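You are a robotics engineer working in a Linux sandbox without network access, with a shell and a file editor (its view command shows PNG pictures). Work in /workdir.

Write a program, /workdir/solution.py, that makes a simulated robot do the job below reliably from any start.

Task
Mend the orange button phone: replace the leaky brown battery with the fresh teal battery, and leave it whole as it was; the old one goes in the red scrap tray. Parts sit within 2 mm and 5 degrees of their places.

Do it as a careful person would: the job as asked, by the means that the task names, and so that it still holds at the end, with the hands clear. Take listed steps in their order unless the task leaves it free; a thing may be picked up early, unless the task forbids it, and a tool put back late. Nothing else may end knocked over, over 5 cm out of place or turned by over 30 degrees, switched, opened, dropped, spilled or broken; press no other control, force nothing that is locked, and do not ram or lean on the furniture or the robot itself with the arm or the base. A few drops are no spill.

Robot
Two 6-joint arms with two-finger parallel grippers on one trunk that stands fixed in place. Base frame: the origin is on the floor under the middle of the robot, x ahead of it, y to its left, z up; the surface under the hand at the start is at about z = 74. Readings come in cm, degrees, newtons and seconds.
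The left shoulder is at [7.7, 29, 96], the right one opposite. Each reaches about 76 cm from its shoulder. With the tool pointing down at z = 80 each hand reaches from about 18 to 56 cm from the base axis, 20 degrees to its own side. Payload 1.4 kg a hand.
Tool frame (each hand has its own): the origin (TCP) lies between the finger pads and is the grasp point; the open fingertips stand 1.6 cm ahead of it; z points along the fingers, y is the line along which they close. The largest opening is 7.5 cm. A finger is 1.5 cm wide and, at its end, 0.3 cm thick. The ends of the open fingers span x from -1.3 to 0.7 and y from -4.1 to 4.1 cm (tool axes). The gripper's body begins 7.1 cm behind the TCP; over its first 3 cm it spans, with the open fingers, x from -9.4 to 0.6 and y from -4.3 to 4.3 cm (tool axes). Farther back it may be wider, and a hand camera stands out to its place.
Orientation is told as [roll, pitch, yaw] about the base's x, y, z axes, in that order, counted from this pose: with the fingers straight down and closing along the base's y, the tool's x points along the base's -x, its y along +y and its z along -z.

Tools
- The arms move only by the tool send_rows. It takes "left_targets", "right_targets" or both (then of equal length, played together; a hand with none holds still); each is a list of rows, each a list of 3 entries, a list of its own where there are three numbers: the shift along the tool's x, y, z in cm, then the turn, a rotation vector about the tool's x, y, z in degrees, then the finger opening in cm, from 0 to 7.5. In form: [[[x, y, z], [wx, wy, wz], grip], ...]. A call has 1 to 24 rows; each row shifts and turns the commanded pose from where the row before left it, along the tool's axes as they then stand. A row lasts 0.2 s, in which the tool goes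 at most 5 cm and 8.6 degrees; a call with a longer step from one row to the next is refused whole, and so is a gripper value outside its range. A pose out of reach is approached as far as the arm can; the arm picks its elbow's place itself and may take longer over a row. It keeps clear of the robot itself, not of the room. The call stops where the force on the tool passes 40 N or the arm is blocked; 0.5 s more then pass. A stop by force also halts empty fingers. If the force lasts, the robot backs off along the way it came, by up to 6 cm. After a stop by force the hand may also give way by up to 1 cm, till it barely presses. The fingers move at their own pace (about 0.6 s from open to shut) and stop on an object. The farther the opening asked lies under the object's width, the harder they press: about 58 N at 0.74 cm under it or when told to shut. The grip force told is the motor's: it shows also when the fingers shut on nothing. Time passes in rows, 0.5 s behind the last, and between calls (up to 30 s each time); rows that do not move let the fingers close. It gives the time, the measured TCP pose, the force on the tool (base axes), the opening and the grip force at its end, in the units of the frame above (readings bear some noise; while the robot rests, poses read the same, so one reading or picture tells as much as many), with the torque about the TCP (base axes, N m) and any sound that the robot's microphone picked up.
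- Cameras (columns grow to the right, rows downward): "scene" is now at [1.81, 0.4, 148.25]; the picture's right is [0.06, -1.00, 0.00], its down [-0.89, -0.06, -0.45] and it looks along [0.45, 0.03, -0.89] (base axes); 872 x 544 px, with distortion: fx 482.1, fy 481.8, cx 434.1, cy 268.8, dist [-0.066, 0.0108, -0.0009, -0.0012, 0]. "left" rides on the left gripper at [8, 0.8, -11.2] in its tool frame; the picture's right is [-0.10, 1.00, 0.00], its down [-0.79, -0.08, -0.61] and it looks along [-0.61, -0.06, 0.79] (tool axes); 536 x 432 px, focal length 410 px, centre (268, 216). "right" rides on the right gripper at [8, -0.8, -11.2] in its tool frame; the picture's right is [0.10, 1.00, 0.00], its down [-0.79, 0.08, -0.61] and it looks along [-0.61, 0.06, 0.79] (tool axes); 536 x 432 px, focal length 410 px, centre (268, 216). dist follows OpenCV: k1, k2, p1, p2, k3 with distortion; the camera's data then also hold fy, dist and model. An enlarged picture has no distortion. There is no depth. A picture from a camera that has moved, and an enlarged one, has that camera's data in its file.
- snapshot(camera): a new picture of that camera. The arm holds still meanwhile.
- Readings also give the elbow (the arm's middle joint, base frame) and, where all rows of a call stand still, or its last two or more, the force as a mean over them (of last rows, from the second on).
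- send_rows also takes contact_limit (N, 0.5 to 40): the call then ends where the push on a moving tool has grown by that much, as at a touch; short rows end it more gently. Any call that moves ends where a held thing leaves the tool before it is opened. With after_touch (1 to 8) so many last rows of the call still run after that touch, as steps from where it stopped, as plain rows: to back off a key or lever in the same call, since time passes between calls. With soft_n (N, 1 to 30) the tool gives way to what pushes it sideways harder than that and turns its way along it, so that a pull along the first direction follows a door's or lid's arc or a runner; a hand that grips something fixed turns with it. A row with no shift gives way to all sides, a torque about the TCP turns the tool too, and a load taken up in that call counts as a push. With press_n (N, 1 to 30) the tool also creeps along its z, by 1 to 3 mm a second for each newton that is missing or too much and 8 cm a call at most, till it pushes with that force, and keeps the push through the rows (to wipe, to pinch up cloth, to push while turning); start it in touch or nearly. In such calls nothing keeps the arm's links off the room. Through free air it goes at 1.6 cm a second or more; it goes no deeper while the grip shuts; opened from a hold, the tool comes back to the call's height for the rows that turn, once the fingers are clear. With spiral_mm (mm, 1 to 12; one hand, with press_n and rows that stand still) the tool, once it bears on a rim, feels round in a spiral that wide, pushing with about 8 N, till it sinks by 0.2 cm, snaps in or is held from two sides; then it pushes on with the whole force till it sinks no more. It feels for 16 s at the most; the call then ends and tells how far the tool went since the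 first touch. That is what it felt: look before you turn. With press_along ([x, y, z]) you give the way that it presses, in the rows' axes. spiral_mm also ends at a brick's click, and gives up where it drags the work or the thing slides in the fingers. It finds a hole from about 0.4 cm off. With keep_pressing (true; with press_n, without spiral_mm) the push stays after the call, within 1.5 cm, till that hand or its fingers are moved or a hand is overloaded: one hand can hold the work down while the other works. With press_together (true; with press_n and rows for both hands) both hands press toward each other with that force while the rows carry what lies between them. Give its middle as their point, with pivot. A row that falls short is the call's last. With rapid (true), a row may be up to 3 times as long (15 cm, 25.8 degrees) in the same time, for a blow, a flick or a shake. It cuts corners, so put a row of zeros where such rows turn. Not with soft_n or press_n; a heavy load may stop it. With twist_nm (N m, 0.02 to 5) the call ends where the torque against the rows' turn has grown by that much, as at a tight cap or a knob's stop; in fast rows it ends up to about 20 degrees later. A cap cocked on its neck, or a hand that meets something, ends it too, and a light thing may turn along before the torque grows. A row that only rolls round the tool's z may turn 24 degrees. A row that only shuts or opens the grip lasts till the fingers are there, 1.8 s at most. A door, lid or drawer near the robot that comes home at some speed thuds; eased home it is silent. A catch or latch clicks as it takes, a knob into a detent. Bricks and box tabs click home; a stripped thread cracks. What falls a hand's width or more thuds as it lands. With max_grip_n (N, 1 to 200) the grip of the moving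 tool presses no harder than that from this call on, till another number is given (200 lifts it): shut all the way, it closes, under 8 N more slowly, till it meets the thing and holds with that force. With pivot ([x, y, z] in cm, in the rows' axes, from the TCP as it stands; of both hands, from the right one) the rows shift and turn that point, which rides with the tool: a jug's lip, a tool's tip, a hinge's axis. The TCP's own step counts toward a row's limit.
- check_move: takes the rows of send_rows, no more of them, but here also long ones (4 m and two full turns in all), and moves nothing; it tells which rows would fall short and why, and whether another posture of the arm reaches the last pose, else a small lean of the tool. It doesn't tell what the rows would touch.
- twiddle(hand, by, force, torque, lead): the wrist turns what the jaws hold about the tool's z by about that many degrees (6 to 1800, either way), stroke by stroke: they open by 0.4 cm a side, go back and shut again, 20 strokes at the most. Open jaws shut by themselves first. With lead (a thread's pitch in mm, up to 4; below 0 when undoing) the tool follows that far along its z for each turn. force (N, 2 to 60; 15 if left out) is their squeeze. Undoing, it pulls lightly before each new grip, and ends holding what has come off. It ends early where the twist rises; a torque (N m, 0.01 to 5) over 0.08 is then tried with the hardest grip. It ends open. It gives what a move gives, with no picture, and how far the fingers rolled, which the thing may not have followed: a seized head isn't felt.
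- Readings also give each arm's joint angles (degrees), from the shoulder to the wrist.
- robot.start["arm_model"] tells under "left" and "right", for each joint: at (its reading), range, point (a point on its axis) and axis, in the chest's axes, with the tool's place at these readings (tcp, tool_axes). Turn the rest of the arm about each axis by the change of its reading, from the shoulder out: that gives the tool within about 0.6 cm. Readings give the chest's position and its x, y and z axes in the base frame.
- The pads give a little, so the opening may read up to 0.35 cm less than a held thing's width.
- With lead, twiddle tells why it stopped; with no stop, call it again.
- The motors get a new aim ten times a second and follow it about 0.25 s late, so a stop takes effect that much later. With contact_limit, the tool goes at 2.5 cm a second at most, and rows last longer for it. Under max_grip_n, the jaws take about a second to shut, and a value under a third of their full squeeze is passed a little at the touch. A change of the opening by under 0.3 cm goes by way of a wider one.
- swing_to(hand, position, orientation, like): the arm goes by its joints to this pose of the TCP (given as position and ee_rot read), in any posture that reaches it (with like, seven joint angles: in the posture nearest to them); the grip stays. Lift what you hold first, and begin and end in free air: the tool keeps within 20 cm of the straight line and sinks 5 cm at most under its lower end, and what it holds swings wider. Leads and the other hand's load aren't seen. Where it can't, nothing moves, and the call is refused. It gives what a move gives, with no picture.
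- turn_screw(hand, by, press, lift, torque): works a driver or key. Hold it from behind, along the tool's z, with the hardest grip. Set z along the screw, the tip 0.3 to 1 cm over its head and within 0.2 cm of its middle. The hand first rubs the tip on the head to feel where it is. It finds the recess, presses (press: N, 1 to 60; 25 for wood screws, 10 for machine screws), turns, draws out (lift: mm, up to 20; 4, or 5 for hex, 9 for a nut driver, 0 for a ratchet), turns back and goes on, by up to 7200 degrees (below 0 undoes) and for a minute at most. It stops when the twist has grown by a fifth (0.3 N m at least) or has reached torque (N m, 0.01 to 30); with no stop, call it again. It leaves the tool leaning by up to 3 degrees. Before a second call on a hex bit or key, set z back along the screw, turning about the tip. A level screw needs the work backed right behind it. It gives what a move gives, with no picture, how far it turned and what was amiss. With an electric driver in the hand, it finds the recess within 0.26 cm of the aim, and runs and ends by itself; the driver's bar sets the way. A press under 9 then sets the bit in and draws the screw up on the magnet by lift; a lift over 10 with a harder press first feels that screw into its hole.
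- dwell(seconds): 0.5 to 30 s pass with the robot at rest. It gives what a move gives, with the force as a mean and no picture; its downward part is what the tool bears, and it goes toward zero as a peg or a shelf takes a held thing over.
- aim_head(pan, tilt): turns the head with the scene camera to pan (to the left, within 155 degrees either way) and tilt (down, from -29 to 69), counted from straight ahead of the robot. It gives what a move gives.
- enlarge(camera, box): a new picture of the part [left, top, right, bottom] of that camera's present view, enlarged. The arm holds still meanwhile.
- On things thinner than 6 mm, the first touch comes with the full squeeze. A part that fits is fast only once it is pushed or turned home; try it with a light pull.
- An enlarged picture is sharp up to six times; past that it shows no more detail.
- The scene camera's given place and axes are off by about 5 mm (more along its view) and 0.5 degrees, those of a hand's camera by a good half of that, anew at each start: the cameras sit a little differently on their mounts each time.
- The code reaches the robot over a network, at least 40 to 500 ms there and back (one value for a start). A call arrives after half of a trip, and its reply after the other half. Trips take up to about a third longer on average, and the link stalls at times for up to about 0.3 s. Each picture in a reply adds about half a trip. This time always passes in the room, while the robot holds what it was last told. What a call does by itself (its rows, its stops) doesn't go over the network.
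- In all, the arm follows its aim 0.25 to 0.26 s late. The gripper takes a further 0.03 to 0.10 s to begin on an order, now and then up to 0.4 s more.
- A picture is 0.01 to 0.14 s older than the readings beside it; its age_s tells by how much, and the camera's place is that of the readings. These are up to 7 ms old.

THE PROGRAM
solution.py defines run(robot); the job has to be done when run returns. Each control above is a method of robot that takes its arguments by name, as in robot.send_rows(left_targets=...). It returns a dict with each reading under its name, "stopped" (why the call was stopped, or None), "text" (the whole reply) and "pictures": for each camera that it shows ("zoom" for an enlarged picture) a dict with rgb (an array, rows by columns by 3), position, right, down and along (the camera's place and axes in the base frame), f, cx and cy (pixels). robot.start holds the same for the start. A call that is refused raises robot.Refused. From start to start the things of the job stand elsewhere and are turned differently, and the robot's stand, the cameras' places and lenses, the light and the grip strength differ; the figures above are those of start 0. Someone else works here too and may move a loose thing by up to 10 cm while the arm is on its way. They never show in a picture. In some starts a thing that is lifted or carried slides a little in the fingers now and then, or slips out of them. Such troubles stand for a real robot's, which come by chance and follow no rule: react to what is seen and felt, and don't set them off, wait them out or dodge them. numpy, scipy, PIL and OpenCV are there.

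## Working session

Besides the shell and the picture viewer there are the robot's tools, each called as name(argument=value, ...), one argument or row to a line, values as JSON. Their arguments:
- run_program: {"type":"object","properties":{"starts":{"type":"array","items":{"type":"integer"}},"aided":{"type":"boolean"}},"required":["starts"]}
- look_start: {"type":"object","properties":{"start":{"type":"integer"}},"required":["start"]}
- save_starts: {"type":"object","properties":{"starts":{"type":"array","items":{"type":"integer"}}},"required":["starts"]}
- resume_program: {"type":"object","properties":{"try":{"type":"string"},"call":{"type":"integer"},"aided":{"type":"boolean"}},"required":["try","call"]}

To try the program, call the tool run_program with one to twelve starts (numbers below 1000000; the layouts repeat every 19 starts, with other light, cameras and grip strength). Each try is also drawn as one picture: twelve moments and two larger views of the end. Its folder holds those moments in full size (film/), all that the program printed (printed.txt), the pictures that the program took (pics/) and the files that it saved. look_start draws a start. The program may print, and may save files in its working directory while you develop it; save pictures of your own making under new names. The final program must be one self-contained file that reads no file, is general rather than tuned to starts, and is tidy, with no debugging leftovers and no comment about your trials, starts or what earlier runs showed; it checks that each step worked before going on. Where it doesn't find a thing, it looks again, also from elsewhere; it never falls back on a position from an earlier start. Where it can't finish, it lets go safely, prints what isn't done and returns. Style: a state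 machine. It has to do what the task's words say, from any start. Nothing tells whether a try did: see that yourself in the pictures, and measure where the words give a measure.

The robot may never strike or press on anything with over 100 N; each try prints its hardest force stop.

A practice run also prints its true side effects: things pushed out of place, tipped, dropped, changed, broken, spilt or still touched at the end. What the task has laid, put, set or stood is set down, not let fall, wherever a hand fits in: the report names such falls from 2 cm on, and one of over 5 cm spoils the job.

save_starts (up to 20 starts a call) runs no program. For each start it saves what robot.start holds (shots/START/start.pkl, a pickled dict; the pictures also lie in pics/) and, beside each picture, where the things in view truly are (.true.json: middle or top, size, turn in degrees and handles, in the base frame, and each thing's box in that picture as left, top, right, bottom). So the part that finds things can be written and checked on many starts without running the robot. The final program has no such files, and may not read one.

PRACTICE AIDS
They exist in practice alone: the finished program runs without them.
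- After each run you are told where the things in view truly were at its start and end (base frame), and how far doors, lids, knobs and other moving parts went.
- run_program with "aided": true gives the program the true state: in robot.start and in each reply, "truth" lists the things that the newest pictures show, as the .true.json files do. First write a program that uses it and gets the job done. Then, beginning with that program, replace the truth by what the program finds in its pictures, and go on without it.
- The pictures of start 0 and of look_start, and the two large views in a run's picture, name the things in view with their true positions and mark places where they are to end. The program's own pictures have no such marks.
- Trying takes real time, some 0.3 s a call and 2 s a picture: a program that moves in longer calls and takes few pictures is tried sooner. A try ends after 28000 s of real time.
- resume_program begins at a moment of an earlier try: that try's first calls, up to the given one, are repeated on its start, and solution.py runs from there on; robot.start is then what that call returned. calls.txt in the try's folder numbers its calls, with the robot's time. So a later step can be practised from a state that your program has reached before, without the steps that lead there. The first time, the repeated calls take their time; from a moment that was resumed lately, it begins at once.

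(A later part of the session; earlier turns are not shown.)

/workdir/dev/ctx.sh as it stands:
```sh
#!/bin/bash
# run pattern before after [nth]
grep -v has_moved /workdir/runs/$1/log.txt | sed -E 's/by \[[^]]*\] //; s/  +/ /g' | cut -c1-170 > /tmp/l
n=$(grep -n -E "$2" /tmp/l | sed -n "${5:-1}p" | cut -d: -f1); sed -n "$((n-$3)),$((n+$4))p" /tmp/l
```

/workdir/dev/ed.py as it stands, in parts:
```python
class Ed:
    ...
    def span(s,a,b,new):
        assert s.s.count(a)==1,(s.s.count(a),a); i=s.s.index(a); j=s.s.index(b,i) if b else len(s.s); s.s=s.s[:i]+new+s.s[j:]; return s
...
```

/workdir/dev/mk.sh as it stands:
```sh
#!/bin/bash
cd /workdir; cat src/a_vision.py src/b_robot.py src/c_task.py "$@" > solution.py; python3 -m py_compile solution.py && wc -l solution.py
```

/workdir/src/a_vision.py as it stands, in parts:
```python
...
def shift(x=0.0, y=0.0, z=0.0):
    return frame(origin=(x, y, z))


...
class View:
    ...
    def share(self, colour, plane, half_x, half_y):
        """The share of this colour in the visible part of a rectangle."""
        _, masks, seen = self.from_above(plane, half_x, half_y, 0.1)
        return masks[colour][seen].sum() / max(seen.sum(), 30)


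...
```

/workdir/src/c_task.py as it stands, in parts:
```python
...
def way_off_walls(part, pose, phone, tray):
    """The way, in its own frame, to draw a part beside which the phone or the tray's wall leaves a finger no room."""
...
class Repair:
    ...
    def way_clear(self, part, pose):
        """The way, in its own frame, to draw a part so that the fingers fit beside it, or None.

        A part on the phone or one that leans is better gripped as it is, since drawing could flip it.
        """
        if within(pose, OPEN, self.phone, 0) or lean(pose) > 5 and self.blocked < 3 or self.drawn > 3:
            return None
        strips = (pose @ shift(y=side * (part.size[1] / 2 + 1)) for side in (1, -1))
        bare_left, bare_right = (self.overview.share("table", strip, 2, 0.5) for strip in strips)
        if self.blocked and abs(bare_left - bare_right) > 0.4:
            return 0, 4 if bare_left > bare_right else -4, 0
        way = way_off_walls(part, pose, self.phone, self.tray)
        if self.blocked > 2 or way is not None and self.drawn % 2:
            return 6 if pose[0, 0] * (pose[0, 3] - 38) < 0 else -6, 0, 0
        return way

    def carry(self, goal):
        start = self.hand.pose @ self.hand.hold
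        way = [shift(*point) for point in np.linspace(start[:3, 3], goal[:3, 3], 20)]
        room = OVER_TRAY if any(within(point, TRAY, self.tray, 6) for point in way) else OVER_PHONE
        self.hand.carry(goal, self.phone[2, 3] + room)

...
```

run_program(
  starts=[130,131,132,133,136,137,138,139],
  aided=true,
)

```text
start 130: the program ran to its end; ended at 585 s after 357 calls; force stops 0; side effects: none; picture: runs/041_start130/film.png
truly, at the start (base frame, cm): orange button phone middle [38.1, -6.4, 75.3], turned -121.0 degrees; fresh teal battery middle [42.1, -16.7, 75.6], turned -107.0 degrees; orange battery cover middle [36.6, -5.5, 75.7], turned -121.0 degrees; scrap top [45.4, 14.2, 74.4], turned -58.0 degrees; blue repair pad middle [41.0, -9.9, 74.6], turned -107.0 degrees; red scrap tray middle [45.4, 14.2, 75.5], turned -58.0 degrees; battery leaflet middle [73.2, -12.9, 87.3], turned -97.0 degrees
truly, at the end (base frame, cm): orange button phone middle [37.7, -6.2, 75.3], turned -128.0 degrees; orange battery cover middle [36.2, -5.1, 75.7], turned -128.0 degrees; leaky brown battery middle [46.7, 14.2, 74.7], turned -91.0 degrees; scrap top [45.4, 14.2, 74.4], turned -58.0 degrees; blue repair pad middle [41.1, -10.0, 74.6], turned -107.0 degrees; red scrap tray middle [45.4, 14.2, 75.5], turned -58.0 degrees
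  trouble: the cover left the fingers
  trouble: the old battery left the fingers
  trouble: the fresh battery left the fingers
The phone has its fresh battery and is closed; the old battery is in the scrap tray.
pictures 148

start 131: the program ran to its end; ended at 497 s after 327 calls; force stops 0; side effects: none; picture: runs/041_start131/film.png
truly, at the start (base frame, cm): orange button phone middle [37.3, -4.2, 75.3], turned -113.0 degrees; fresh teal battery middle [39.4, -13.2, 75.6], turned -122.0 degrees; orange battery cover middle [35.6, -3.5, 75.7], turned -113.0 degrees; scrap top [35.1, 17.3, 74.4], turned -87.0 degrees; red scrap tray middle [35.1, 17.3, 75.5], turned -87.0 degrees; blue repair pad middle [40.2, -6.3, 74.6], turned -122.0 degrees; battery leaflet middle [68.5, -5.6, 87.3], turned -85.0 degrees
truly, at the end (base frame, cm): orange button phone middle [36.9, -4.0, 75.3], turned -113.0 degrees; orange battery cover middle [35.2, -3.3, 75.7], turned -113.0 degrees; leaky brown battery middle [35.6, 17.9, 74.7], turned -90.0 degrees; scrap top [35.1, 17.3, 74.4], turned -87.0 degrees; red scrap tray middle [35.1, 17.3, 75.5], turned -87.0 degrees; blue repair pad middle [40.2, -6.3, 74.6], turned -122.0 degrees
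  trouble: the cover left the fingers
  trouble: the old battery left the fingers
  trouble: the fresh battery left the fingers
The phone has its fresh battery and is closed; the old battery is in the scrap tray.
pictures 135

start 132: the program ran to its end; ended at 698 s after 474 calls; force stops 0; side effects: none; picture: runs/041_start132/film.png
truly, at the start (base frame, cm): orange button phone middle [41.6, -17.7, 75.3], turned -97.0 degrees; fresh teal battery middle [41.4, -25.3, 75.6], turned -107.0 degrees; orange battery cover middle [39.8, -17.5, 75.7], turned -97.0 degrees; scrap top [35.8, 15.9, 74.4], turned -72.0 degrees; blue repair pad middle [40.4, -18.5, 74.6], turned -107.0 degrees; red scrap tray middle [35.8, 15.9, 75.5], turned -72.0 degrees; battery leaflet middle [68.1, -9.5, 87.3], turned -94.0 degrees
truly, at the end (base frame, cm): orange button phone middle [41.5, -14.8, 75.3], turned -99.0 degrees; fresh teal battery middle [40.0, -14.5, 75.6], turned -99.0 degrees; orange battery cover middle [39.7, -14.5, 75.7], turned -99.0 degrees; leaky brown battery middle [36.2, 16.4, 74.7], turned -41.0 degrees; scrap top [35.8, 15.9, 74.4], turned -72.0 degrees; red scrap tray middle [35.8, 15.9, 75.5], turned -72.0 degrees; blue repair pad middle [40.4, -18.5, 74.6], turned -107.0 degrees
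  trouble: the cover left the fingers
  trouble: the old battery left the fingers
  trouble: the fresh battery left the fingers
  trouble: something is in the fingers' way at the fresh battery
  trouble: the cover left the fingers
The phone has its fresh battery and is closed; the old battery is in the scrap tray.
pictures 197

start 133: the program ran to its end; ended at 827 s after 545 calls; force stops 1, the hardest at 40 N; side effects: none; picture: runs/041_start133/film.png
truly, at the start (base frame, cm): orange button phone middle [37.4, -5.7, 75.3], turned -124.0 degrees; fresh teal battery middle [38.5, -13.6, 75.6], turned -122.0 degrees; orange battery cover middle [35.9, -4.7, 75.7], turned -124.0 degrees; scrap top [33.9, 23.1, 74.4], turned -90.0 degrees; red scrap tray middle [33.9, 23.1, 75.5], turned -90.0 degrees; blue repair pad middle [39.2, -6.7, 74.6], turned -122.0 degrees
truly, at the end (base frame, cm): orange button phone middle [36.2, -7.3, 75.3], turned -125.0 degrees; orange battery cover middle [34.7, -6.3, 75.7], turned -125.0 degrees; leaky brown battery middle [34.1, 23.6, 74.7], turned -91.0 degrees; scrap top [33.9, 23.1, 74.4], turned -90.0 degrees; red scrap tray middle [33.9, 23.1, 75.5], turned -90.0 degrees; blue repair pad middle [39.2, -6.7, 74.6], turned -122.0 degrees
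  trouble: the cover left the fingers
  trouble: the old battery left the fingers
  trouble: the old battery has moved
  trouble: something is in the fingers' way at the fresh battery
  trouble: the right arm was stopped: stopped in row 12 (right hand): the force on the tool passed its limit at 40 N (the readings are from after the stop); the commanded pose is now the measured one
  trouble: something is in the fingers' way at the fresh battery
  trouble: the fresh battery left the fingers
  trouble: the cover left the fingers
The phone has its fresh battery and is closed; the old battery is in the scrap tray.
pictures 236

start 136: the program ran to its end; ended at 425 s after 317 calls; force stops 0; side effects: none; picture: runs/041_start136/film.png
truly, at the start (base frame, cm): orange button phone middle [38.1, -11.9, 75.3], turned -75.0 degrees; fresh teal battery middle [39.3, -17.6, 75.6], turned -72.0 degrees; orange battery cover middle [36.4, -12.4, 75.7], turned -75.0 degrees; scrap top [37.7, 18.1, 74.4], turned -111.0 degrees; red scrap tray middle [37.7, 18.1, 75.5], turned -111.0 degrees; blue repair pad middle [34.5, -12.6, 74.6], turned -72.0 degrees; battery leaflet middle [63.7, -12.1, 87.3], turned -87.0 degrees
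truly, at the end (base frame, cm): orange button phone middle [37.2, -10.8, 75.3], turned -74.0 degrees; orange battery cover middle [35.5, -11.2, 75.7], turned -75.0 degrees; leaky brown battery middle [37.9, 17.7, 74.7], turned -90.0 degrees; scrap top [37.8, 18.8, 74.4], turned -112.0 degrees; red scrap tray middle [37.8, 18.8, 75.5], turned -112.0 degrees; blue repair pad middle [34.5, -12.6, 74.6], turned -72.0 degrees
  trouble: the old battery left the fingers
  trouble: the fresh battery left the fingers
  trouble: the cover left the fingers
The phone has its fresh battery and is closed; the old battery is in the scrap tray.
pictures 133

start 137: the program ran to its end; ended at 420 s after 306 calls; force stops 0; side effects: none; picture: runs/041_start137/film.png
truly, at the start (base frame, cm): orange button phone middle [38.1, -7.1, 75.3], turned -136.0 degrees; fresh teal battery middle [38.9, -19.4, 75.6], turned -118.0 degrees; orange battery cover middle [36.8, -5.9, 75.7], turned -136.0 degrees; blue repair pad middle [39.1, -12.5, 74.6], turned -118.0 degrees; red scrap tray middle [45.0, 19.9, 75.5], turned -127.0 degrees; battery leaflet middle [69.5, -14.0, 87.3], turned -92.0 degrees
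truly, at the end (base frame, cm): orange button phone middle [38.2, -6.1, 75.3], turned -141.0 degrees; orange battery cover middle [37.0, -4.7, 75.7], turned -140.0 degrees; leaky brown battery middle [46.1, 20.4, 74.7], turned -87.0 degrees; scrap top [45.0, 19.9, 74.4], turned -127.0 degrees; red scrap tray middle [45.0, 19.9, 75.5], turned -127.0 degrees; blue repair pad middle [39.1, -12.5, 74.6], turned -118.0 degrees
  trouble: the cover left the fingers
  trouble: the fresh battery left the fingers
  trouble: the cover left the fingers
The phone has its fresh battery and is closed; the old battery is in the scrap tray.
pictures 129

start 138: the program ran to its end; ended at 391 s after 313 calls; force stops 0; side effects: none; picture: runs/041_start138/film.png
truly, at the start (base frame, cm): orange button phone middle [42.8, -4.7, 75.3], turned -71.0 degrees; fresh teal battery middle [47.5, -12.9, 75.6], turned -59.0 degrees; orange battery cover middle [41.1, -5.3, 75.7], turned -71.0 degrees; scrap top [48.6, 25.4, 74.4], turned -63.0 degrees; blue repair pad middle [41.7, -9.1, 74.6], turned -59.0 degrees; red scrap tray middle [48.6, 25.4, 75.5], turned -63.0 degrees; battery leaflet middle [74.7, 4.0, 87.3], turned -92.0 degrees
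truly, at the end (base frame, cm): orange button phone middle [42.5, -5.5, 75.3], turned -61.0 degrees; orange battery cover middle [40.9, -6.4, 75.7], turned -61.0 degrees; leaky brown battery middle [50.3, 26.3, 74.7], turned -91.0 degrees; scrap top [48.6, 25.4, 74.4], turned -63.0 degrees; red scrap tray middle [48.6, 25.4, 75.5], turned -63.0 degrees; blue repair pad middle [41.8, -9.1, 74.6], turned -59.0 degrees
  trouble: the fresh battery left the fingers
  trouble: the cover left the fingers
The phone has its fresh battery and is closed; the old battery is in the scrap tray.
pictures 127

start 139: the program ran to its end; ended at 537 s after 384 calls; force stops 0; side effects: none; picture: runs/041_start139/film.png
truly, at the start (base frame, cm): orange button phone middle [41.1, -11.3, 75.3], turned -71.0 degrees; fresh teal battery middle [49.3, -21.3, 75.6], turned -81.0 degrees; orange battery cover middle [39.4, -11.9, 75.7], turned -71.0 degrees; scrap top [33.2, 10.1, 74.4], turned -92.0 degrees; red scrap tray middle [33.2, 10.1, 75.5], turned -92.0 degrees; blue repair pad middle [45.4, -15.6, 74.6], turned -81.0 degrees
truly, at the end (base frame, cm): orange button phone middle [40.6, -10.2, 75.3], turned -74.0 degrees; fresh teal battery middle [39.1, -10.6, 75.6], turned -74.0 degrees; orange battery cover middle [38.9, -10.7, 75.7], turned -74.0 degrees; leaky brown battery middle [33.9, 10.0, 74.7], turned -139.0 degrees; scrap top [33.2, 10.1, 74.4], turned -92.0 degrees; red scrap tray middle [33.2, 10.1, 75.5], turned -92.0 degrees; blue repair pad middle [45.4, -15.6, 74.6], turned -81.0 degrees
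  trouble: the cover left the fingers
  trouble: the old battery left the fingers
  trouble: the fresh battery left the fingers
  trouble: the cover left the fingers
The phone has its fresh battery and is closed; the old battery is in the scrap tray.
pictures 157
```

```bash
cd /workdir; python3 dev/sum.py 041_start133 041_start132| cut -c1-700; dev/ctx.sh 041_start133 "trouble: something" 22 1 | cut -c1-150;  dev/ctx.sh 041_start133 "trouble: the right arm" 16 3 | cut -c1-170; echo; awk '/^[A-Z_]+$/{s=$0} /TRUE orange button/{print s, $5,$6,$8}' runs/041_start132/log.txt | uniq -w 6 | head -40
```

```text
041_start132 L18: LIFT6(pop) aside[!the cover left the fingers] REC take3 aside take3 SCRAP[!the old battery left the fingers] REC DRAW1 take5 SCRAP take2 FRESH[!the fresh battery left the fingers] REC take4[!something is in the fingers' way at the fresh bat] REC DRAW1 DRAW2 DRAW1 take2 FRESH5 take2 COVER[!the cover left the fingers] REC take3 aside take3 COVER4 FAST3(snap) I | F12 ph2.9
041_start133 L0: LIFT5(pop) aside[!the cover left the fingers] REC take2 aside take7 SCRAP[!the old battery left the fingers] REC DRAW[!the old battery has moved] REC take2 SCRAP DRAW1 take3[!something is in the fingers' way at the fresh bat] REC DRAW2[!the right arm was stopped: stopped in row 12 (rig] REC take7[!something is in the fingers' way at the fresh bat] REC take3 FRESH[!the fresh battery left the fingers] REC DRAW2 take3 FRESH9 take7 COVER[!the cover left the fingers] REC take3 aside take4 COVER6 FAST4(snap) I | F13 ph2.0
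 #91 share orange 0.91
FIND_PART
 #92 spot fresh battery [(0.84, array([ 36.5 , -15.75, -30. ]))]
 #93 recognise fresh battery q0.96 [ 37.23 -16.12 74.33 -0.21 0.83 -30.57] find<locate<find_part
 #93 share teal 0.83
 #92 share table 0.00
 #92 share table 1.00
TAKE_PART
 R t393 move<go<hover n14 -> [35.64, -5.21, 82.28] [0.2, 0.1, -37.4] F [-1.6, -1.0, 1.3] w 5.93 
 #94 follow open phone q0.99 [ 36.59 -6.83 75.96 -0.82 2.54 -38.81] seek<hover<take_part
 R t395 move<go<hover n5 -> [36.77, -15.71, 81.72] [-0.1, -0.1, -30.7] F [1.0, 0.7, 0.4] w 5.93 
 #95 follow fresh battery q0.98 [ 37.06 -16.75 74.85 -0.63 1.64 -31.89] seek<hover<take_part
 R t398 move<nudge<align n10 -> [37.31, -16.91, 77.07] [-1.0, 1.4, -31.7] F [0.4, 0.4, 1.3] w 4.12 
 #96 follow fresh battery q0.99 [ 37.25 -16.73 74.97 -0.59 1.67 -31.9 ] track<align<straddle
 ERR [-0. -0.16 -0.3 0.01 -0.03 0.22] align<straddle<take_part
 R t399 move<nudge<align n4 -> [37.32, -16.82, 76.82] [-1.0, 1.4, -31.7] F [-0.9, -1.2, 4.5] w 4.11 
 #97 follow fresh battery q0.99 [ 37.22 -16.65 74.92 -0.6 1.81 -31.87] track<align<straddle
 ERR [ 0.02 -0.12 0.6 0.05 -0.16 0.18] align<straddle<take_part
 R t401 move<nudge<align n3 -> [37.33, -16.8, 76.82] [-1.2, 1.7, -31.7] F [-1.9, -1.7, 7.4] w 4.11 
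 R t402 move<lift_off<align n4 -> [37.33, -16.8, 76.87] [-1.1, 1.8, -32.0] F [1.1, 0.8, 0.9] w 4.12 
 R t403 move<lift_off<align n3 -> [37.3, -16.73, 77.35] [-1.0, 1.7, -32.2] F [0.5, -0.1, -1.5] w 4.12 
 R t405 move<lift_off<align n3 -> [37.35, -16.75, 78.36] [-1.0, 1.7, -32.3] F [0.6, 0.9, -1.2] w 4.12 
 trouble: something is in the fingers' way at the fresh battery
RECOVER
 #103 share teal 0.82
 #102 share table 0.00
 #102 share table 1.00
DRAW_CLEAR
 R t430 move<go<hover n11 -> [36.68, -16.38, 81.43] [-0.1, 0.5, -30.5] F [-2.5, -0.7, -0.2] w 5.04 
 #104 follow fresh battery q0.96 [ 36.98 -16.6 74.84 -0.75 1.69 -31.86] seek<hover<draw_clear
 R t434 jaws<draw<draw_clear n3 -> [36.78, -16.28, 81.44] [0.1, 0.4, -30.4] F [-0.4, 0.8, -0.6] w 0.0 
 R t436 move<nudge<align n9 -> [37.06, -16.54, 77.01] [-1.2, 1.1, -31.8] F [-0.6, 0.4, 0.0] w 0.0 
 #105 follow fresh battery q0.96 [ 37.25 -16.75 74.93 -0.74 1.73 -31.98] track<align<draw
 ERR [-0.42 0.03 -0.03 -0.03 -0.35 0.19] align<draw<draw_clear
 R t438 move<nudge<align n3 -> [37.48, -16.76, 77.07] [-1.0, 1.5, -31.8] F [-1.3, -0.3, 0.8] w 0.0 
 #106 follow fresh battery q0.98 [ 37.22 -16.73 74.93 -0.74 1.77 -31.92] track<align<draw
 ERR [0.08 0.06 0.05 0.18 0.02 0.14] align<draw<draw_clear
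 R t440 press<draw<draw_clear n7 -> [37.42, -16.81, 76.71] [-1.1, 1.7, -31.8] F [-1.0, -0.8, 4.1] w 0.0 
 R t443 press<draw<draw_clear n16 -> [36.79, -18.08, 76.61] [1.1, 1.8, -32.0] F [0.3, -0.3, 0.8] w 0.0 stopped in row 12 (right hand): the force on the tool passed ['stop
 TRUE fresh teal battery [36.5, -17.5, 74.7] -31.0 16 [74.0, 75.5]
 trouble: the right arm was stopped: stopped in row 12 (right hand): the force on the tool passed its limit at 40 N (the readings are from after the stop); the commanded 
RECOVER
 R t444 jaws<recover<step n3 -> [36.85, -18.09, 76.54] [1.3, 1.7, -32.0] F [-0.4, -0.2, -0.5] w 0.6 ['stops so far: 1, the hardest at 40 N']
 TRUE fresh teal battery [36.3, -17.4, 74.6] -33.0 12 [74.0, 75.3]

 [41.6, -17.7, -7.0
LIFT_COVER [41.6, -17.8, -6.0
TAKE_PART [41.6, -17.8, -7.0
SCRAP_OLD [41.4, -18.1, -7.0
DRAW_CLEAR [41.7, -15.2, -7.0
SEAT_FRESH [41.7, -14.7, -9.0
SEAT_COVER [41.5, -14.7, -9.0
FASTEN_COVER [41.5, -14.7, -9.0
```

```bash
cd /workdir; awk '/FALL fresh/{f=1} f' runs/041_start132/log.txt | grep -E "^[A-Z_]+$|TRUE (orange button|fresh)|share table|press<draw|trouble|recognise (fresh|open).*find<" | sed -E 's/by \[[^]]*\] //; s/  +/ /g' | cut -c1-130 | head -70
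```

```text
 TRUE fresh teal battery [39.9, -21.8, 75.3] -10.0 17 [74.6, 76.1]
 trouble: the fresh battery left the fingers
RECOVER
SURVEY
 #89 recognise open phone q0.80 [ 42.26 -18.03 74.76 0.01 0.04 -6.73] find<locate<survey
FIND_PART
 #91 recognise fresh battery q0.94 [ 40.7 -21.74 74.44 15.61 -1.21 -10.16] find<locate<find_part
TAKE_PART
 TRUE fresh teal battery [39.9, -21.8, 75.3] -9.0 16 [74.6, 76.1]
 TRUE fresh teal battery [39.8, -22.0, 74.9] -6.0 0 [74.6, 75.1]
 trouble: something is in the fingers' way at the fresh battery
RECOVER
SURVEY
 #99 recognise open phone q0.77 [ 42.17 -18.07 74.92 0.97 0.24 -5.73] find<locate<survey
FIND_PART
 #101 recognise fresh battery q0.95 [ 40.19 -21.65 74.83 0.1 1.69 -6.92] find<locate<find_part
 #100 share table 0.86
 #100 share table 0.00
DRAW_CLEAR
 R t408 press<draw<draw_clear n7 -> [40.08, -22.35, 76.71] [-1.1, 0.6, -4.4] F [1.3, 0.0, 3.6] w 0.02 
 R t412 press<draw<draw_clear n16 -> [40.21, -19.06, 76.74] [-1.9, 0.8, -4.3] F [-1.0, -1.3, 4.2] w 0.02 
 TRUE orange button phone [41.7, -15.2, 75.3] -7.0 0 [74.6, 76.1]
 TRUE fresh teal battery [40.0, -19.1, 74.9] -7.0 0 [74.6, 75.1]
 TRUE fresh teal battery [40.0, -19.0, 74.9] -7.0 0 [74.6, 75.1]
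SURVEY
 #107 recognise open phone q0.89 [ 42.66 -15.2 74.62 -0.21 -0.17 -7.23] find<locate<survey
FIND_PART
 #109 recognise fresh battery q0.94 [ 40.58 -18.81 74.37 0.81 1.01 -7.25] find<locate<find_part
 #108 share table 0.89
 #108 share table 0.00
DRAW_CLEAR
 R t449 press<draw<draw_clear n7 -> [40.19, -19.4, 76.7] [-1.9, 0.5, -5.0] F [-0.2, 0.8, 5.1] w 0.0 
 R t453 press<draw<draw_clear n16 -> [36.24, -18.61, 76.7] [-0.9, -3.0, -5.3] F [3.1, 0.0, 5.9] w 0.0 
 TRUE orange button phone [41.7, -14.8, 75.3] -8.0 0 [74.6, 76.1]
 TRUE fresh teal battery [36.2, -18.1, 74.9] -7.0 0 [74.6, 75.1]
 TRUE fresh teal battery [35.9, -18.2, 74.9] -8.0 0 [74.6, 75.1]
SURVEY
 #116 recognise open phone q0.92 [ 42.76 -14.86 74.42 -0.03 -0.62 -8.34] find<locate<survey
FIND_PART
 #118 recognise fresh battery q0.94 [ 36.33 -17.86 74.72 0.48 1.72 -7.85] find<locate<find_part
 #117 share table 0.28
 #117 share table 0.00
DRAW_CLEAR
 R t488 press<draw<draw_clear n7 -> [36.09, -18.74, 76.72] [-1.4, 0.4, -5.5] F [-0.3, 0.2, 4.5] w 0.02 
 R t492 press<draw<draw_clear n16 -> [35.75, -21.81, 76.65] [0.7, -0.1, -5.7] F [1.3, 1.6, 5.0] w 0.02 
 TRUE fresh teal battery [35.6, -21.1, 74.9] -8.0 0 [74.6, 75.1]
 TRUE fresh teal battery [35.5, -21.5, 74.9] -8.0 0 [74.6, 75.1]
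SURVEY
 #124 recognise open phone q0.99 [ 42.76 -14.86 74.42 -0.08 -0.59 -8.38] find<locate<survey
FIND_PART
 #126 recognise fresh battery q0.95 [ 36.07 -21.2 74.39 0.64 1.26 -7.94] find<locate<find_part
 #125 share table 0.00
 #125 share table 0.00
TAKE_PART
 TRUE fresh teal battery [35.4, -21.7, 74.9] -8.0 0 [74.6, 75.2]
SEAT_FRESH
 TRUE fresh teal battery [35.4, -21.7, 77.5] -8.0 0 [77.2, 77.8]
 TRUE fresh teal battery [35.4, -21.7, 77.6] -8.0 0 [77.3, 77.8]
 TRUE fresh teal battery [40.0, -15.0, 77.9] -8.0 1 [77.6, 78.2]
 TRUE fresh teal battery [40.2, -14.6, 76.9] -9.0 0 [76.6, 77.2]
 TRUE fresh teal battery [40.1, -14.6, 76.4] -8.0 1 [76.0, 76.7]
 TRUE fresh teal battery [40.1, -14.6, 76.3] -8.0 1 [76.0, 76.6]
 TRUE fresh teal battery [40.3, -14.5, 76.2] -8.0 0 [75.9, 76.4]
 TRUE fresh teal battery [40.2, -14.6, 75.8] -8.0 1 [75.4, 76.1]
 TRUE orange button phone [41.7, -14.7, 75.3] -9.0 0 [74.6, 76.1]
 TRUE fresh teal battery [40.2, -14.6, 75.6] -9.0 0 [75.3, 75.8]
SURVEY
 #145 recognise open phone q0.93 [ 42.58 -14.71 74.73 -0.11 0.05 -9.1 ] find<locate<survey
FIND_PART
 #146 share table 1.00
```

```bash
cd /workdir; python3 - <<'E'
import sys; sys.path.insert(0,'dev'); from ed import Ed
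with Ed('src/c_task.py') as e:
    e.span("        strips = (pose @ shift(y=side","    def carry(self, goal):","""        way = way_off_walls(part, pose, self.phone, self.tray)
        if way is None and self.blocked:
            strips = (pose @ shift(y=side * (part.size[1] / 2 + 1)) for side in (1, -1))
            bare_left, bare_right = (self.overview.share("table", strip, 2, 0.5) for strip in strips)
            way = (0, np.copysign(4, bare_left - bare_right), 0) if abs(bare_left - bare_right) > 0.4 else None
        if self.blocked > 2 or way is not None and self.drawn % 3 == 2:
            return -np.copysign(6, (inv(pose) @ self.phone)[0, 3]), 0, 0
        return way

""")
E
dev/mk.sh dev/dbg.py
```

```text
1410 solution.py
```

run_program(
  starts=[105,140,141,142,143,144,145,146,147,148,149,150],
  aided=true,
)

```text
start 105: the program ran to its end; ended at 273 s after 195 calls; force stops 0; side effects: none; picture: runs/042_start105/film.png
truly, at the start (base frame, cm): orange button phone middle [39.6, -19.3, 75.3], turned -81.0 degrees; fresh teal battery middle [49.0, -25.5, 75.6], turned -75.0 degrees; orange battery cover middle [37.8, -19.6, 75.7], turned -81.0 degrees; scrap top [38.9, 5.0, 74.4], turned -103.0 degrees; red scrap tray middle [38.9, 5.0, 75.5], turned -103.0 degrees; blue repair pad middle [44.5, -20.3, 74.6], turned -75.0 degrees
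truly, at the end (base frame, cm): orange button phone middle [39.1, -19.2, 75.3], turned -85.0 degrees; fresh teal battery middle [37.6, -19.3, 75.6], turned -84.0 degrees; orange battery cover middle [37.3, -19.4, 75.7], turned -85.0 degrees; leaky brown battery middle [39.6, 5.1, 74.7], turned -89.0 degrees; scrap top [38.9, 5.0, 74.4], turned -103.0 degrees; blue repair pad middle [44.5, -20.3, 74.6], turned -75.0 degrees; red scrap tray middle [38.9, 5.0, 75.5], turned -103.0 degrees
The phone has its fresh battery and is closed; the old battery is in the scrap tray.
pictures 79

start 140: the program ran to its end; ended at 391 s after 250 calls; force stops 0; side effects: none; picture: runs/042_start140/film.png
truly, at the start (base frame, cm): orange button phone middle [50.0, -6.2, 75.3], turned -100.0 degrees; fresh teal battery middle [45.8, -14.0, 75.6], turned -113.0 degrees; orange battery cover middle [48.2, -5.9, 75.7], turned -100.0 degrees; scrap top [58.2, 16.9, 74.4], turned -97.0 degrees; blue repair pad middle [45.5, -7.1, 74.6], turned -113.0 degrees; red scrap tray middle [58.2, 16.9, 75.5], turned -97.0 degrees
truly, at the end (base frame, cm): orange button phone middle [49.8, -5.4, 75.3], turned -101.0 degrees; orange battery cover middle [48.0, -5.1, 75.7], turned -101.0 degrees; leaky brown battery middle [60.0, 16.4, 74.7], turned -93.0 degrees; scrap top [58.2, 16.9, 74.4], turned -97.0 degrees; blue repair pad middle [45.5, -7.1, 74.6], turned -113.0 degrees; red scrap tray middle [58.2, 16.9, 75.5], turned -97.0 degrees
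  trouble: the right hand does not see the open phone
  trouble: the right hand does not see the open phone
  trouble: the right hand does not see the open phone
  trouble: the right hand does not see the open phone
The phone has its fresh battery and is closed; the old battery is in the scrap tray.
pictures 109

start 141: the program ran to its end; ended at 252 s after 195 calls; force stops 0; side effects: none; picture: runs/042_start141/film.png
truly, at the start (base frame, cm): orange button phone middle [31.0, -16.6, 75.3], turned -128.0 degrees; fresh teal battery middle [29.7, -29.6, 75.6], turned -125.0 degrees; orange battery cover middle [29.6, -15.5, 75.7], turned -128.0 degrees; scrap top [26.4, 6.1, 74.4], turned -55.0 degrees; red scrap tray middle [26.4, 6.1, 75.5], turned -55.0 degrees; blue repair pad middle [30.8, -22.8, 74.6], turned -125.0 degrees; battery leaflet middle [65.6, -15.9, 87.3], turned -85.0 degrees
truly, at the end (base frame, cm): orange button phone middle [31.0, -17.4, 75.3], turned -128.0 degrees; orange battery cover middle [29.6, -16.3, 75.7], turned -128.0 degrees; leaky brown battery middle [28.2, 5.1, 74.7], turned -94.0 degrees; scrap top [26.5, 5.7, 74.4], turned -56.0 degrees; blue repair pad middle [30.8, -22.8, 74.6], turned -125.0 degrees; red scrap tray middle [26.5, 5.7, 75.5], turned -56.0 degrees
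The phone has its fresh battery and is closed; the old battery is in the scrap tray.
pictures 77

start 142: the program ran to its end; ended at 256 s after 209 calls; force stops 0; side effects: none; picture: runs/042_start142/film.png
truly, at the start (base frame, cm): orange button phone middle [38.0, -1.7, 75.3], turned -85.0 degrees; fresh teal battery middle [45.1, -8.6, 75.6], turned -75.0 degrees; orange battery cover middle [36.2, -1.9, 75.7], turned -85.0 degrees; scrap top [25.4, 19.5, 74.4], turned -71.0 degrees; red scrap tray middle [25.4, 19.5, 75.5], turned -71.0 degrees; blue repair pad middle [40.6, -3.4, 74.6], turned -75.0 degrees; battery leaflet middle [68.6, -6.1, 87.3], turned -84.0 degrees
truly, at the end (base frame, cm): orange button phone middle [37.6, -1.5, 75.3], turned -86.0 degrees; orange battery cover middle [35.8, -1.6, 75.7], turned -86.0 degrees; leaky brown battery middle [25.5, 19.1, 74.7], turned -89.0 degrees; scrap top [25.4, 19.5, 74.4], turned -71.0 degrees; red scrap tray middle [25.4, 19.5, 75.5], turned -71.0 degrees; blue repair pad middle [40.6, -3.4, 74.6], turned -75.0 degrees
The phone has its fresh battery and is closed; the old battery is in the scrap tray.
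pictures 83

start 143: the program ran to its end; ended at 253 s after 194 calls; force stops 0; side effects: none; picture: runs/042_start143/film.png
truly, at the start (base frame, cm): orange button phone middle [39.6, -19.3, 75.3], turned -81.0 degrees; fresh teal battery middle [49.0, -25.5, 75.6], turned -75.0 degrees; orange battery cover middle [37.8, -19.6, 75.7], turned -81.0 degrees; scrap top [38.9, 5.0, 74.4], turned -103.0 degrees; red scrap tray middle [38.9, 5.0, 75.5], turned -103.0 degrees; blue repair pad middle [44.5, -20.3, 74.6], turned -75.0 degrees
truly, at the end (base frame, cm): orange button phone middle [39.4, -19.8, 75.3], turned -81.0 degrees; fresh teal battery middle [37.9, -20.1, 75.6], turned -81.0 degrees; orange battery cover middle [37.6, -20.1, 75.7], turned -81.0 degrees; leaky brown battery middle [40.1, 5.3, 74.7], turned -89.0 degrees; scrap top [38.9, 5.0, 74.4], turned -103.0 degrees; blue repair pad middle [44.5, -20.3, 74.6], turned -75.0 degrees; red scrap tray middle [38.9, 5.0, 75.5], turned -103.0 degrees
The phone has its fresh battery and is closed; the old battery is in the scrap tray.
pictures 78

start 144: the program ran to its end; ended at 492 s after 293 calls; force stops 0; side effects: none; picture: runs/042_start144/film.png
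truly, at the start (base frame, cm): orange button phone middle [42.0, -8.7, 75.3], turned -114.0 degrees; fresh teal battery middle [41.6, -16.2, 75.6], turned -105.0 degrees; orange battery cover middle [40.4, -8.0, 75.7], turned -114.0 degrees; scrap top [40.6, 16.3, 74.4], turned -84.0 degrees; red scrap tray middle [40.6, 16.3, 75.5], turned -84.0 degrees; blue repair pad middle [40.3, -9.5, 74.6], turned -105.0 degrees; battery leaflet middle [66.7, -10.3, 87.3], turned -92.0 degrees
truly, at the end (base frame, cm): orange button phone middle [41.7, -8.1, 75.3], turned -112.0 degrees; orange battery cover middle [40.0, -7.5, 75.7], turned -112.0 degrees; leaky brown battery middle [42.4, 18.1, 74.7], turned -87.0 degrees; scrap top [40.6, 16.3, 74.4], turned -84.0 degrees; red scrap tray middle [40.6, 16.3, 75.5], turned -84.0 degrees; blue repair pad middle [40.3, -9.5, 74.6], turned -105.0 degrees
  trouble: the fresh battery left the fingers
The phone has its fresh battery and is closed; the old battery is in the scrap tray.
pictures 121

start 145: the program ran to its end; ended at 308 s after 206 calls; force stops 0; side effects: none; picture: runs/042_start145/film.png
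truly, at the start (base frame, cm): orange button phone middle [32.2, -8.9, 75.3], turned -65.0 degrees; fresh teal battery middle [36.8, -15.3, 75.6], turned -53.0 degrees; orange battery cover middle [30.5, -9.6, 75.7], turned -65.0 degrees; scrap top [32.8, 11.9, 74.4], turned -97.0 degrees; red scrap tray middle [32.8, 11.9, 75.5], turned -97.0 degrees; blue repair pad middle [30.6, -12.2, 74.6], turned -53.0 degrees; battery leaflet middle [58.5, -16.9, 87.3], turned -93.0 degrees
truly, at the end (base frame, cm): orange button phone middle [32.4, -9.7, 75.3], turned -60.0 degrees; orange battery cover middle [30.8, -10.6, 75.7], turned -60.0 degrees; leaky brown battery middle [33.3, 11.6, 74.7], turned -89.0 degrees; scrap top [32.9, 12.3, 74.4], turned -97.0 degrees; blue repair pad middle [30.6, -12.2, 74.6], turned -53.0 degrees; red scrap tray middle [32.9, 12.3, 75.5], turned -97.0 degrees; battery leaflet middle [58.5, -16.9, 87.3], turned -93.0 degrees
The phone has its fresh battery and is closed; the old battery is in the scrap tray.
pictures 86

start 146: the program ran to its end; ended at 338 s after 221 calls; force stops 0; side effects: none; picture: runs/042_start146/film.png
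truly, at the start (base frame, cm): orange button phone middle [43.5, 9.7, 75.3], turned -76.0 degrees; fresh teal battery middle [45.6, -1.4, 75.6], turned -87.0 degrees; orange battery cover middle [41.7, 9.2, 75.7], turned -76.0 degrees; scrap top [23.7, 26.4, 74.4], turned -87.0 degrees; red scrap tray middle [23.7, 26.4, 75.5], turned -87.0 degrees; blue repair pad middle [42.3, 4.6, 74.6], turned -87.0 degrees; battery leaflet middle [67.4, -11.3, 87.3], turned -90.0 degrees
truly, at the end (base frame, cm): orange button phone middle [43.0, 10.9, 75.3], turned -78.0 degrees; orange battery cover middle [41.2, 10.6, 75.7], turned -78.0 degrees; leaky brown battery middle [25.1, 26.5, 74.7], turned -82.0 degrees; scrap top [23.7, 26.4, 74.4], turned -87.0 degrees; red scrap tray middle [23.7, 26.4, 75.5], turned -87.0 degrees; blue repair pad middle [42.3, 4.6, 74.6], turned -87.0 degrees
The phone has its fresh battery and is closed; the old battery is in the scrap tray.
pictures 86

start 147: the program ran to its end; ended at 303 s after 223 calls; force stops 0; side effects: none; picture: runs/042_start147/film.png
truly, at the start (base frame, cm): orange button phone middle [34.5, -15.7, 75.3], turned -84.0 degrees; fresh teal battery middle [39.6, -26.2, 75.6], turned -98.0 degrees; orange battery cover middle [32.8, -15.9, 75.7], turned -84.0 degrees; scrap top [35.6, 10.2, 74.4], turned -84.0 degrees; red scrap tray middle [35.6, 10.2, 75.5], turned -84.0 degrees; blue repair pad middle [37.5, -19.6, 74.6], turned -98.0 degrees; battery leaflet middle [62.9, -25.4, 87.3], turned -88.0 degrees
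truly, at the end (base frame, cm): orange button phone middle [33.6, -14.9, 75.3], turned -85.0 degrees; fresh teal battery middle [32.1, -14.9, 75.6], turned -85.0 degrees; orange battery cover middle [31.8, -15.0, 75.7], turned -85.0 degrees; leaky brown battery middle [35.8, 10.6, 74.7], turned -136.0 degrees; scrap top [35.6, 10.2, 74.4], turned -84.0 degrees; blue repair pad middle [37.5, -19.6, 74.6], turned -98.0 degrees; red scrap tray middle [35.6, 10.2, 75.5], turned -84.0 degrees; battery leaflet middle [62.9, -25.4, 87.3], turned -88.0 degrees
The phone has its fresh battery and is closed; the old battery is in the scrap tray.
pictures 87

start 148: the program ran to its end; ended at 333 s after 192 calls; force stops 0; side effects: none; picture: runs/042_start148/film.png
truly, at the start (base frame, cm): orange button phone middle [40.7, -4.9, 75.3], turned -104.0 degrees; fresh teal battery middle [39.6, -15.9, 75.6], turned -103.0 degrees; orange battery cover middle [39.0, -4.5, 75.7], turned -104.0 degrees; scrap top [28.8, 18.3, 74.4], turned -67.0 degrees; red scrap tray middle [28.8, 18.3, 75.5], turned -67.0 degrees; blue repair pad middle [38.1, -9.1, 74.6], turned -103.0 degrees; battery leaflet middle [65.6, -21.7, 87.3], turned -88.0 degrees
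truly, at the end (base frame, cm): orange button phone middle [40.4, -3.6, 75.3], turned -108.0 degrees; orange battery cover middle [38.7, -3.1, 75.7], turned -108.0 degrees; leaky brown battery middle [28.5, 17.8, 74.7], turned -116.0 degrees; scrap top [28.8, 18.3, 74.4], turned -67.0 degrees; red scrap tray middle [28.8, 18.3, 75.5], turned -67.0 degrees; blue repair pad middle [38.1, -9.1, 74.6], turned -103.0 degrees; battery leaflet middle [65.6, -21.7, 87.3], turned -88.0 degrees
The phone has its fresh battery and is closed; the old battery is in the scrap tray.
pictures 78

start 149: the program ran to its end; ended at 626 s after 380 calls; force stops 0; side effects: none; picture: runs/042_start149/film.png
truly, at the start (base frame, cm): orange button phone middle [38.1, -6.4, 75.3], turned -121.0 degrees; fresh teal battery middle [42.1, -16.7, 75.6], turned -107.0 degrees; orange battery cover middle [36.6, -5.5, 75.7], turned -121.0 degrees; scrap top [45.4, 14.2, 74.4], turned -58.0 degrees; blue repair pad middle [41.0, -9.9, 74.6], turned -107.0 degrees; red scrap tray middle [45.4, 14.2, 75.5], turned -58.0 degrees; battery leaflet middle [73.2, -12.9, 87.3], turned -97.0 degrees
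truly, at the end (base frame, cm): orange button phone middle [27.3, -0.1, 75.1], turned -121.0 degrees; orange battery cover middle [25.7, 0.9, 75.3], turned -121.0 degrees; leaky brown battery middle [45.1, 13.2, 74.7], turned -91.0 degrees; scrap top [45.4, 14.2, 74.4], turned -58.0 degrees; blue repair pad middle [41.0, -9.9, 74.6], turned -107.0 degrees; red scrap tray middle [45.4, 14.2, 75.5], turned -58.0 degrees
  trouble: the phone is not closed
The phone has its fresh battery and is closed; the old battery is in the scrap tray.
pictures 154

start 150: the program ran to its end; ended at 400 s after 246 calls; force stops 0; side effects: none; picture: runs/042_start150/film.png
truly, at the start (base frame, cm): orange button phone middle [37.3, -4.2, 75.3], turned -113.0 degrees; fresh teal battery middle [39.4, -13.2, 75.6], turned -122.0 degrees; orange battery cover middle [35.6, -3.5, 75.7], turned -113.0 degrees; scrap top [35.1, 17.3, 74.4], turned -87.0 degrees; red scrap tray middle [35.1, 17.3, 75.5], turned -87.0 degrees; blue repair pad middle [40.2, -6.3, 74.6], turned -122.0 degrees; battery leaflet middle [68.5, -5.6, 87.3], turned -85.0 degrees
truly, at the end (base frame, cm): orange button phone middle [36.4, -4.8, 75.3], turned -114.0 degrees; fresh teal battery middle [35.1, -4.2, 75.6], turned -114.0 degrees; orange battery cover middle [34.8, -4.1, 75.7], turned -114.0 degrees; leaky brown battery middle [35.1, 17.7, 74.7], turned -90.0 degrees; scrap top [35.1, 17.3, 74.4], turned -87.0 degrees; red scrap tray middle [35.1, 17.3, 75.5], turned -87.0 degrees; blue repair pad middle [40.2, -6.3, 74.6], turned -122.0 degrees
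  trouble: the left hand does not see the open phone
The phone has its fresh battery and is closed; the old battery is in the scrap tray.
pictures 101
```

```bash
cd /workdir; ls; wc -l src/*; ls runs | tail -15; python3 dev/sum.py 042 | head -80
```

```text
__pycache__
dev
pics
runs
shots
solution.py
src
start0
v
  460 src/a_vision.py
  453 src/b_robot.py
  429 src/c_task.py
 1342 total
041_start137
041_start138
041_start139
042_start105
042_start140
042_start141
042_start142
042_start143
042_start144
042_start145
042_start146
042_start147
042_start148
042_start149
042_start150
042_start105 L10: LIFT5(pop) aside take2 SCRAP take6 FRESH3 take2 COVER4 FAST2(snap) I | F11 ph0.5
042_start140 L7: LIFT8(pop) aside take2 SCRAP take[!the right hand does not see the open phone] REC take[!the right hand does not see the open phone] REC take[!the right hand does not see the open phone] REC take[!the right hand does not see the open phone] REC take2 FRESH4 take4 COVER5 FAST1(snap) I | F14 ph0.8
042_start141 L8: LIFT5(pop) aside take3 SCRAP take2 FRESH4 take2 COVER4 FAST2(snap) I | F14 ph0.8
042_start142 L9: LIFT6(pop) aside take3 SCRAP take3 FRESH6 take4 COVER5 FAST1(snap) I | F12 ph0.4
042_start143 L10: LIFT5(pop) aside take2 SCRAP take3 FRESH4 take2 COVER4 FAST3(snap) I | F10 ph0.5
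042_start144 L11: LIFT9(pop) aside take4 SCRAP take5 FRESH[!the fresh battery left the fingers] REC take12 aside take2 FRESH3 take4 COVER5 FAST1(snap) I | F13 ph0.7
042_start145 L12: LIFT6(pop) aside take3 SCRAP take8 FRESH4 take2 COVER3 FAST2(snap) I | F13 ph0.8
042_start146 L13: LIFT4(pop) aside take2 SCRAP take3 FRESH9 take4 COVER4 FAST4(snap) I | F13 ph1.3
042_start147 L14: LIFT4(pop) aside take8 SCRAP take4 FRESH4 take3 COVER4 FAST4(snap) I | F12 ph1.2
042_start148 L15: LIFT5(pop) aside take3 SCRAP take3 FRESH6 take3 COVER2 FAST1(snap) I | F12 ph1.3
042_start149 L16: LIFT6(pop) aside DRAW2 take3 SCRAP take5 FRESH5 take3 COVER3 FAST4(snap) I[!the phone is not closed] REC take4 aside take4 FAST I | F14 ph12.5
042_start150 L17: LIFT5(pop) aside take5 SCRAP take4 FRESH5 take5 COVER[!the left hand does not see the open phone] REC aside take2 COVER4(snap) FAST I | F14 ph1.1
```

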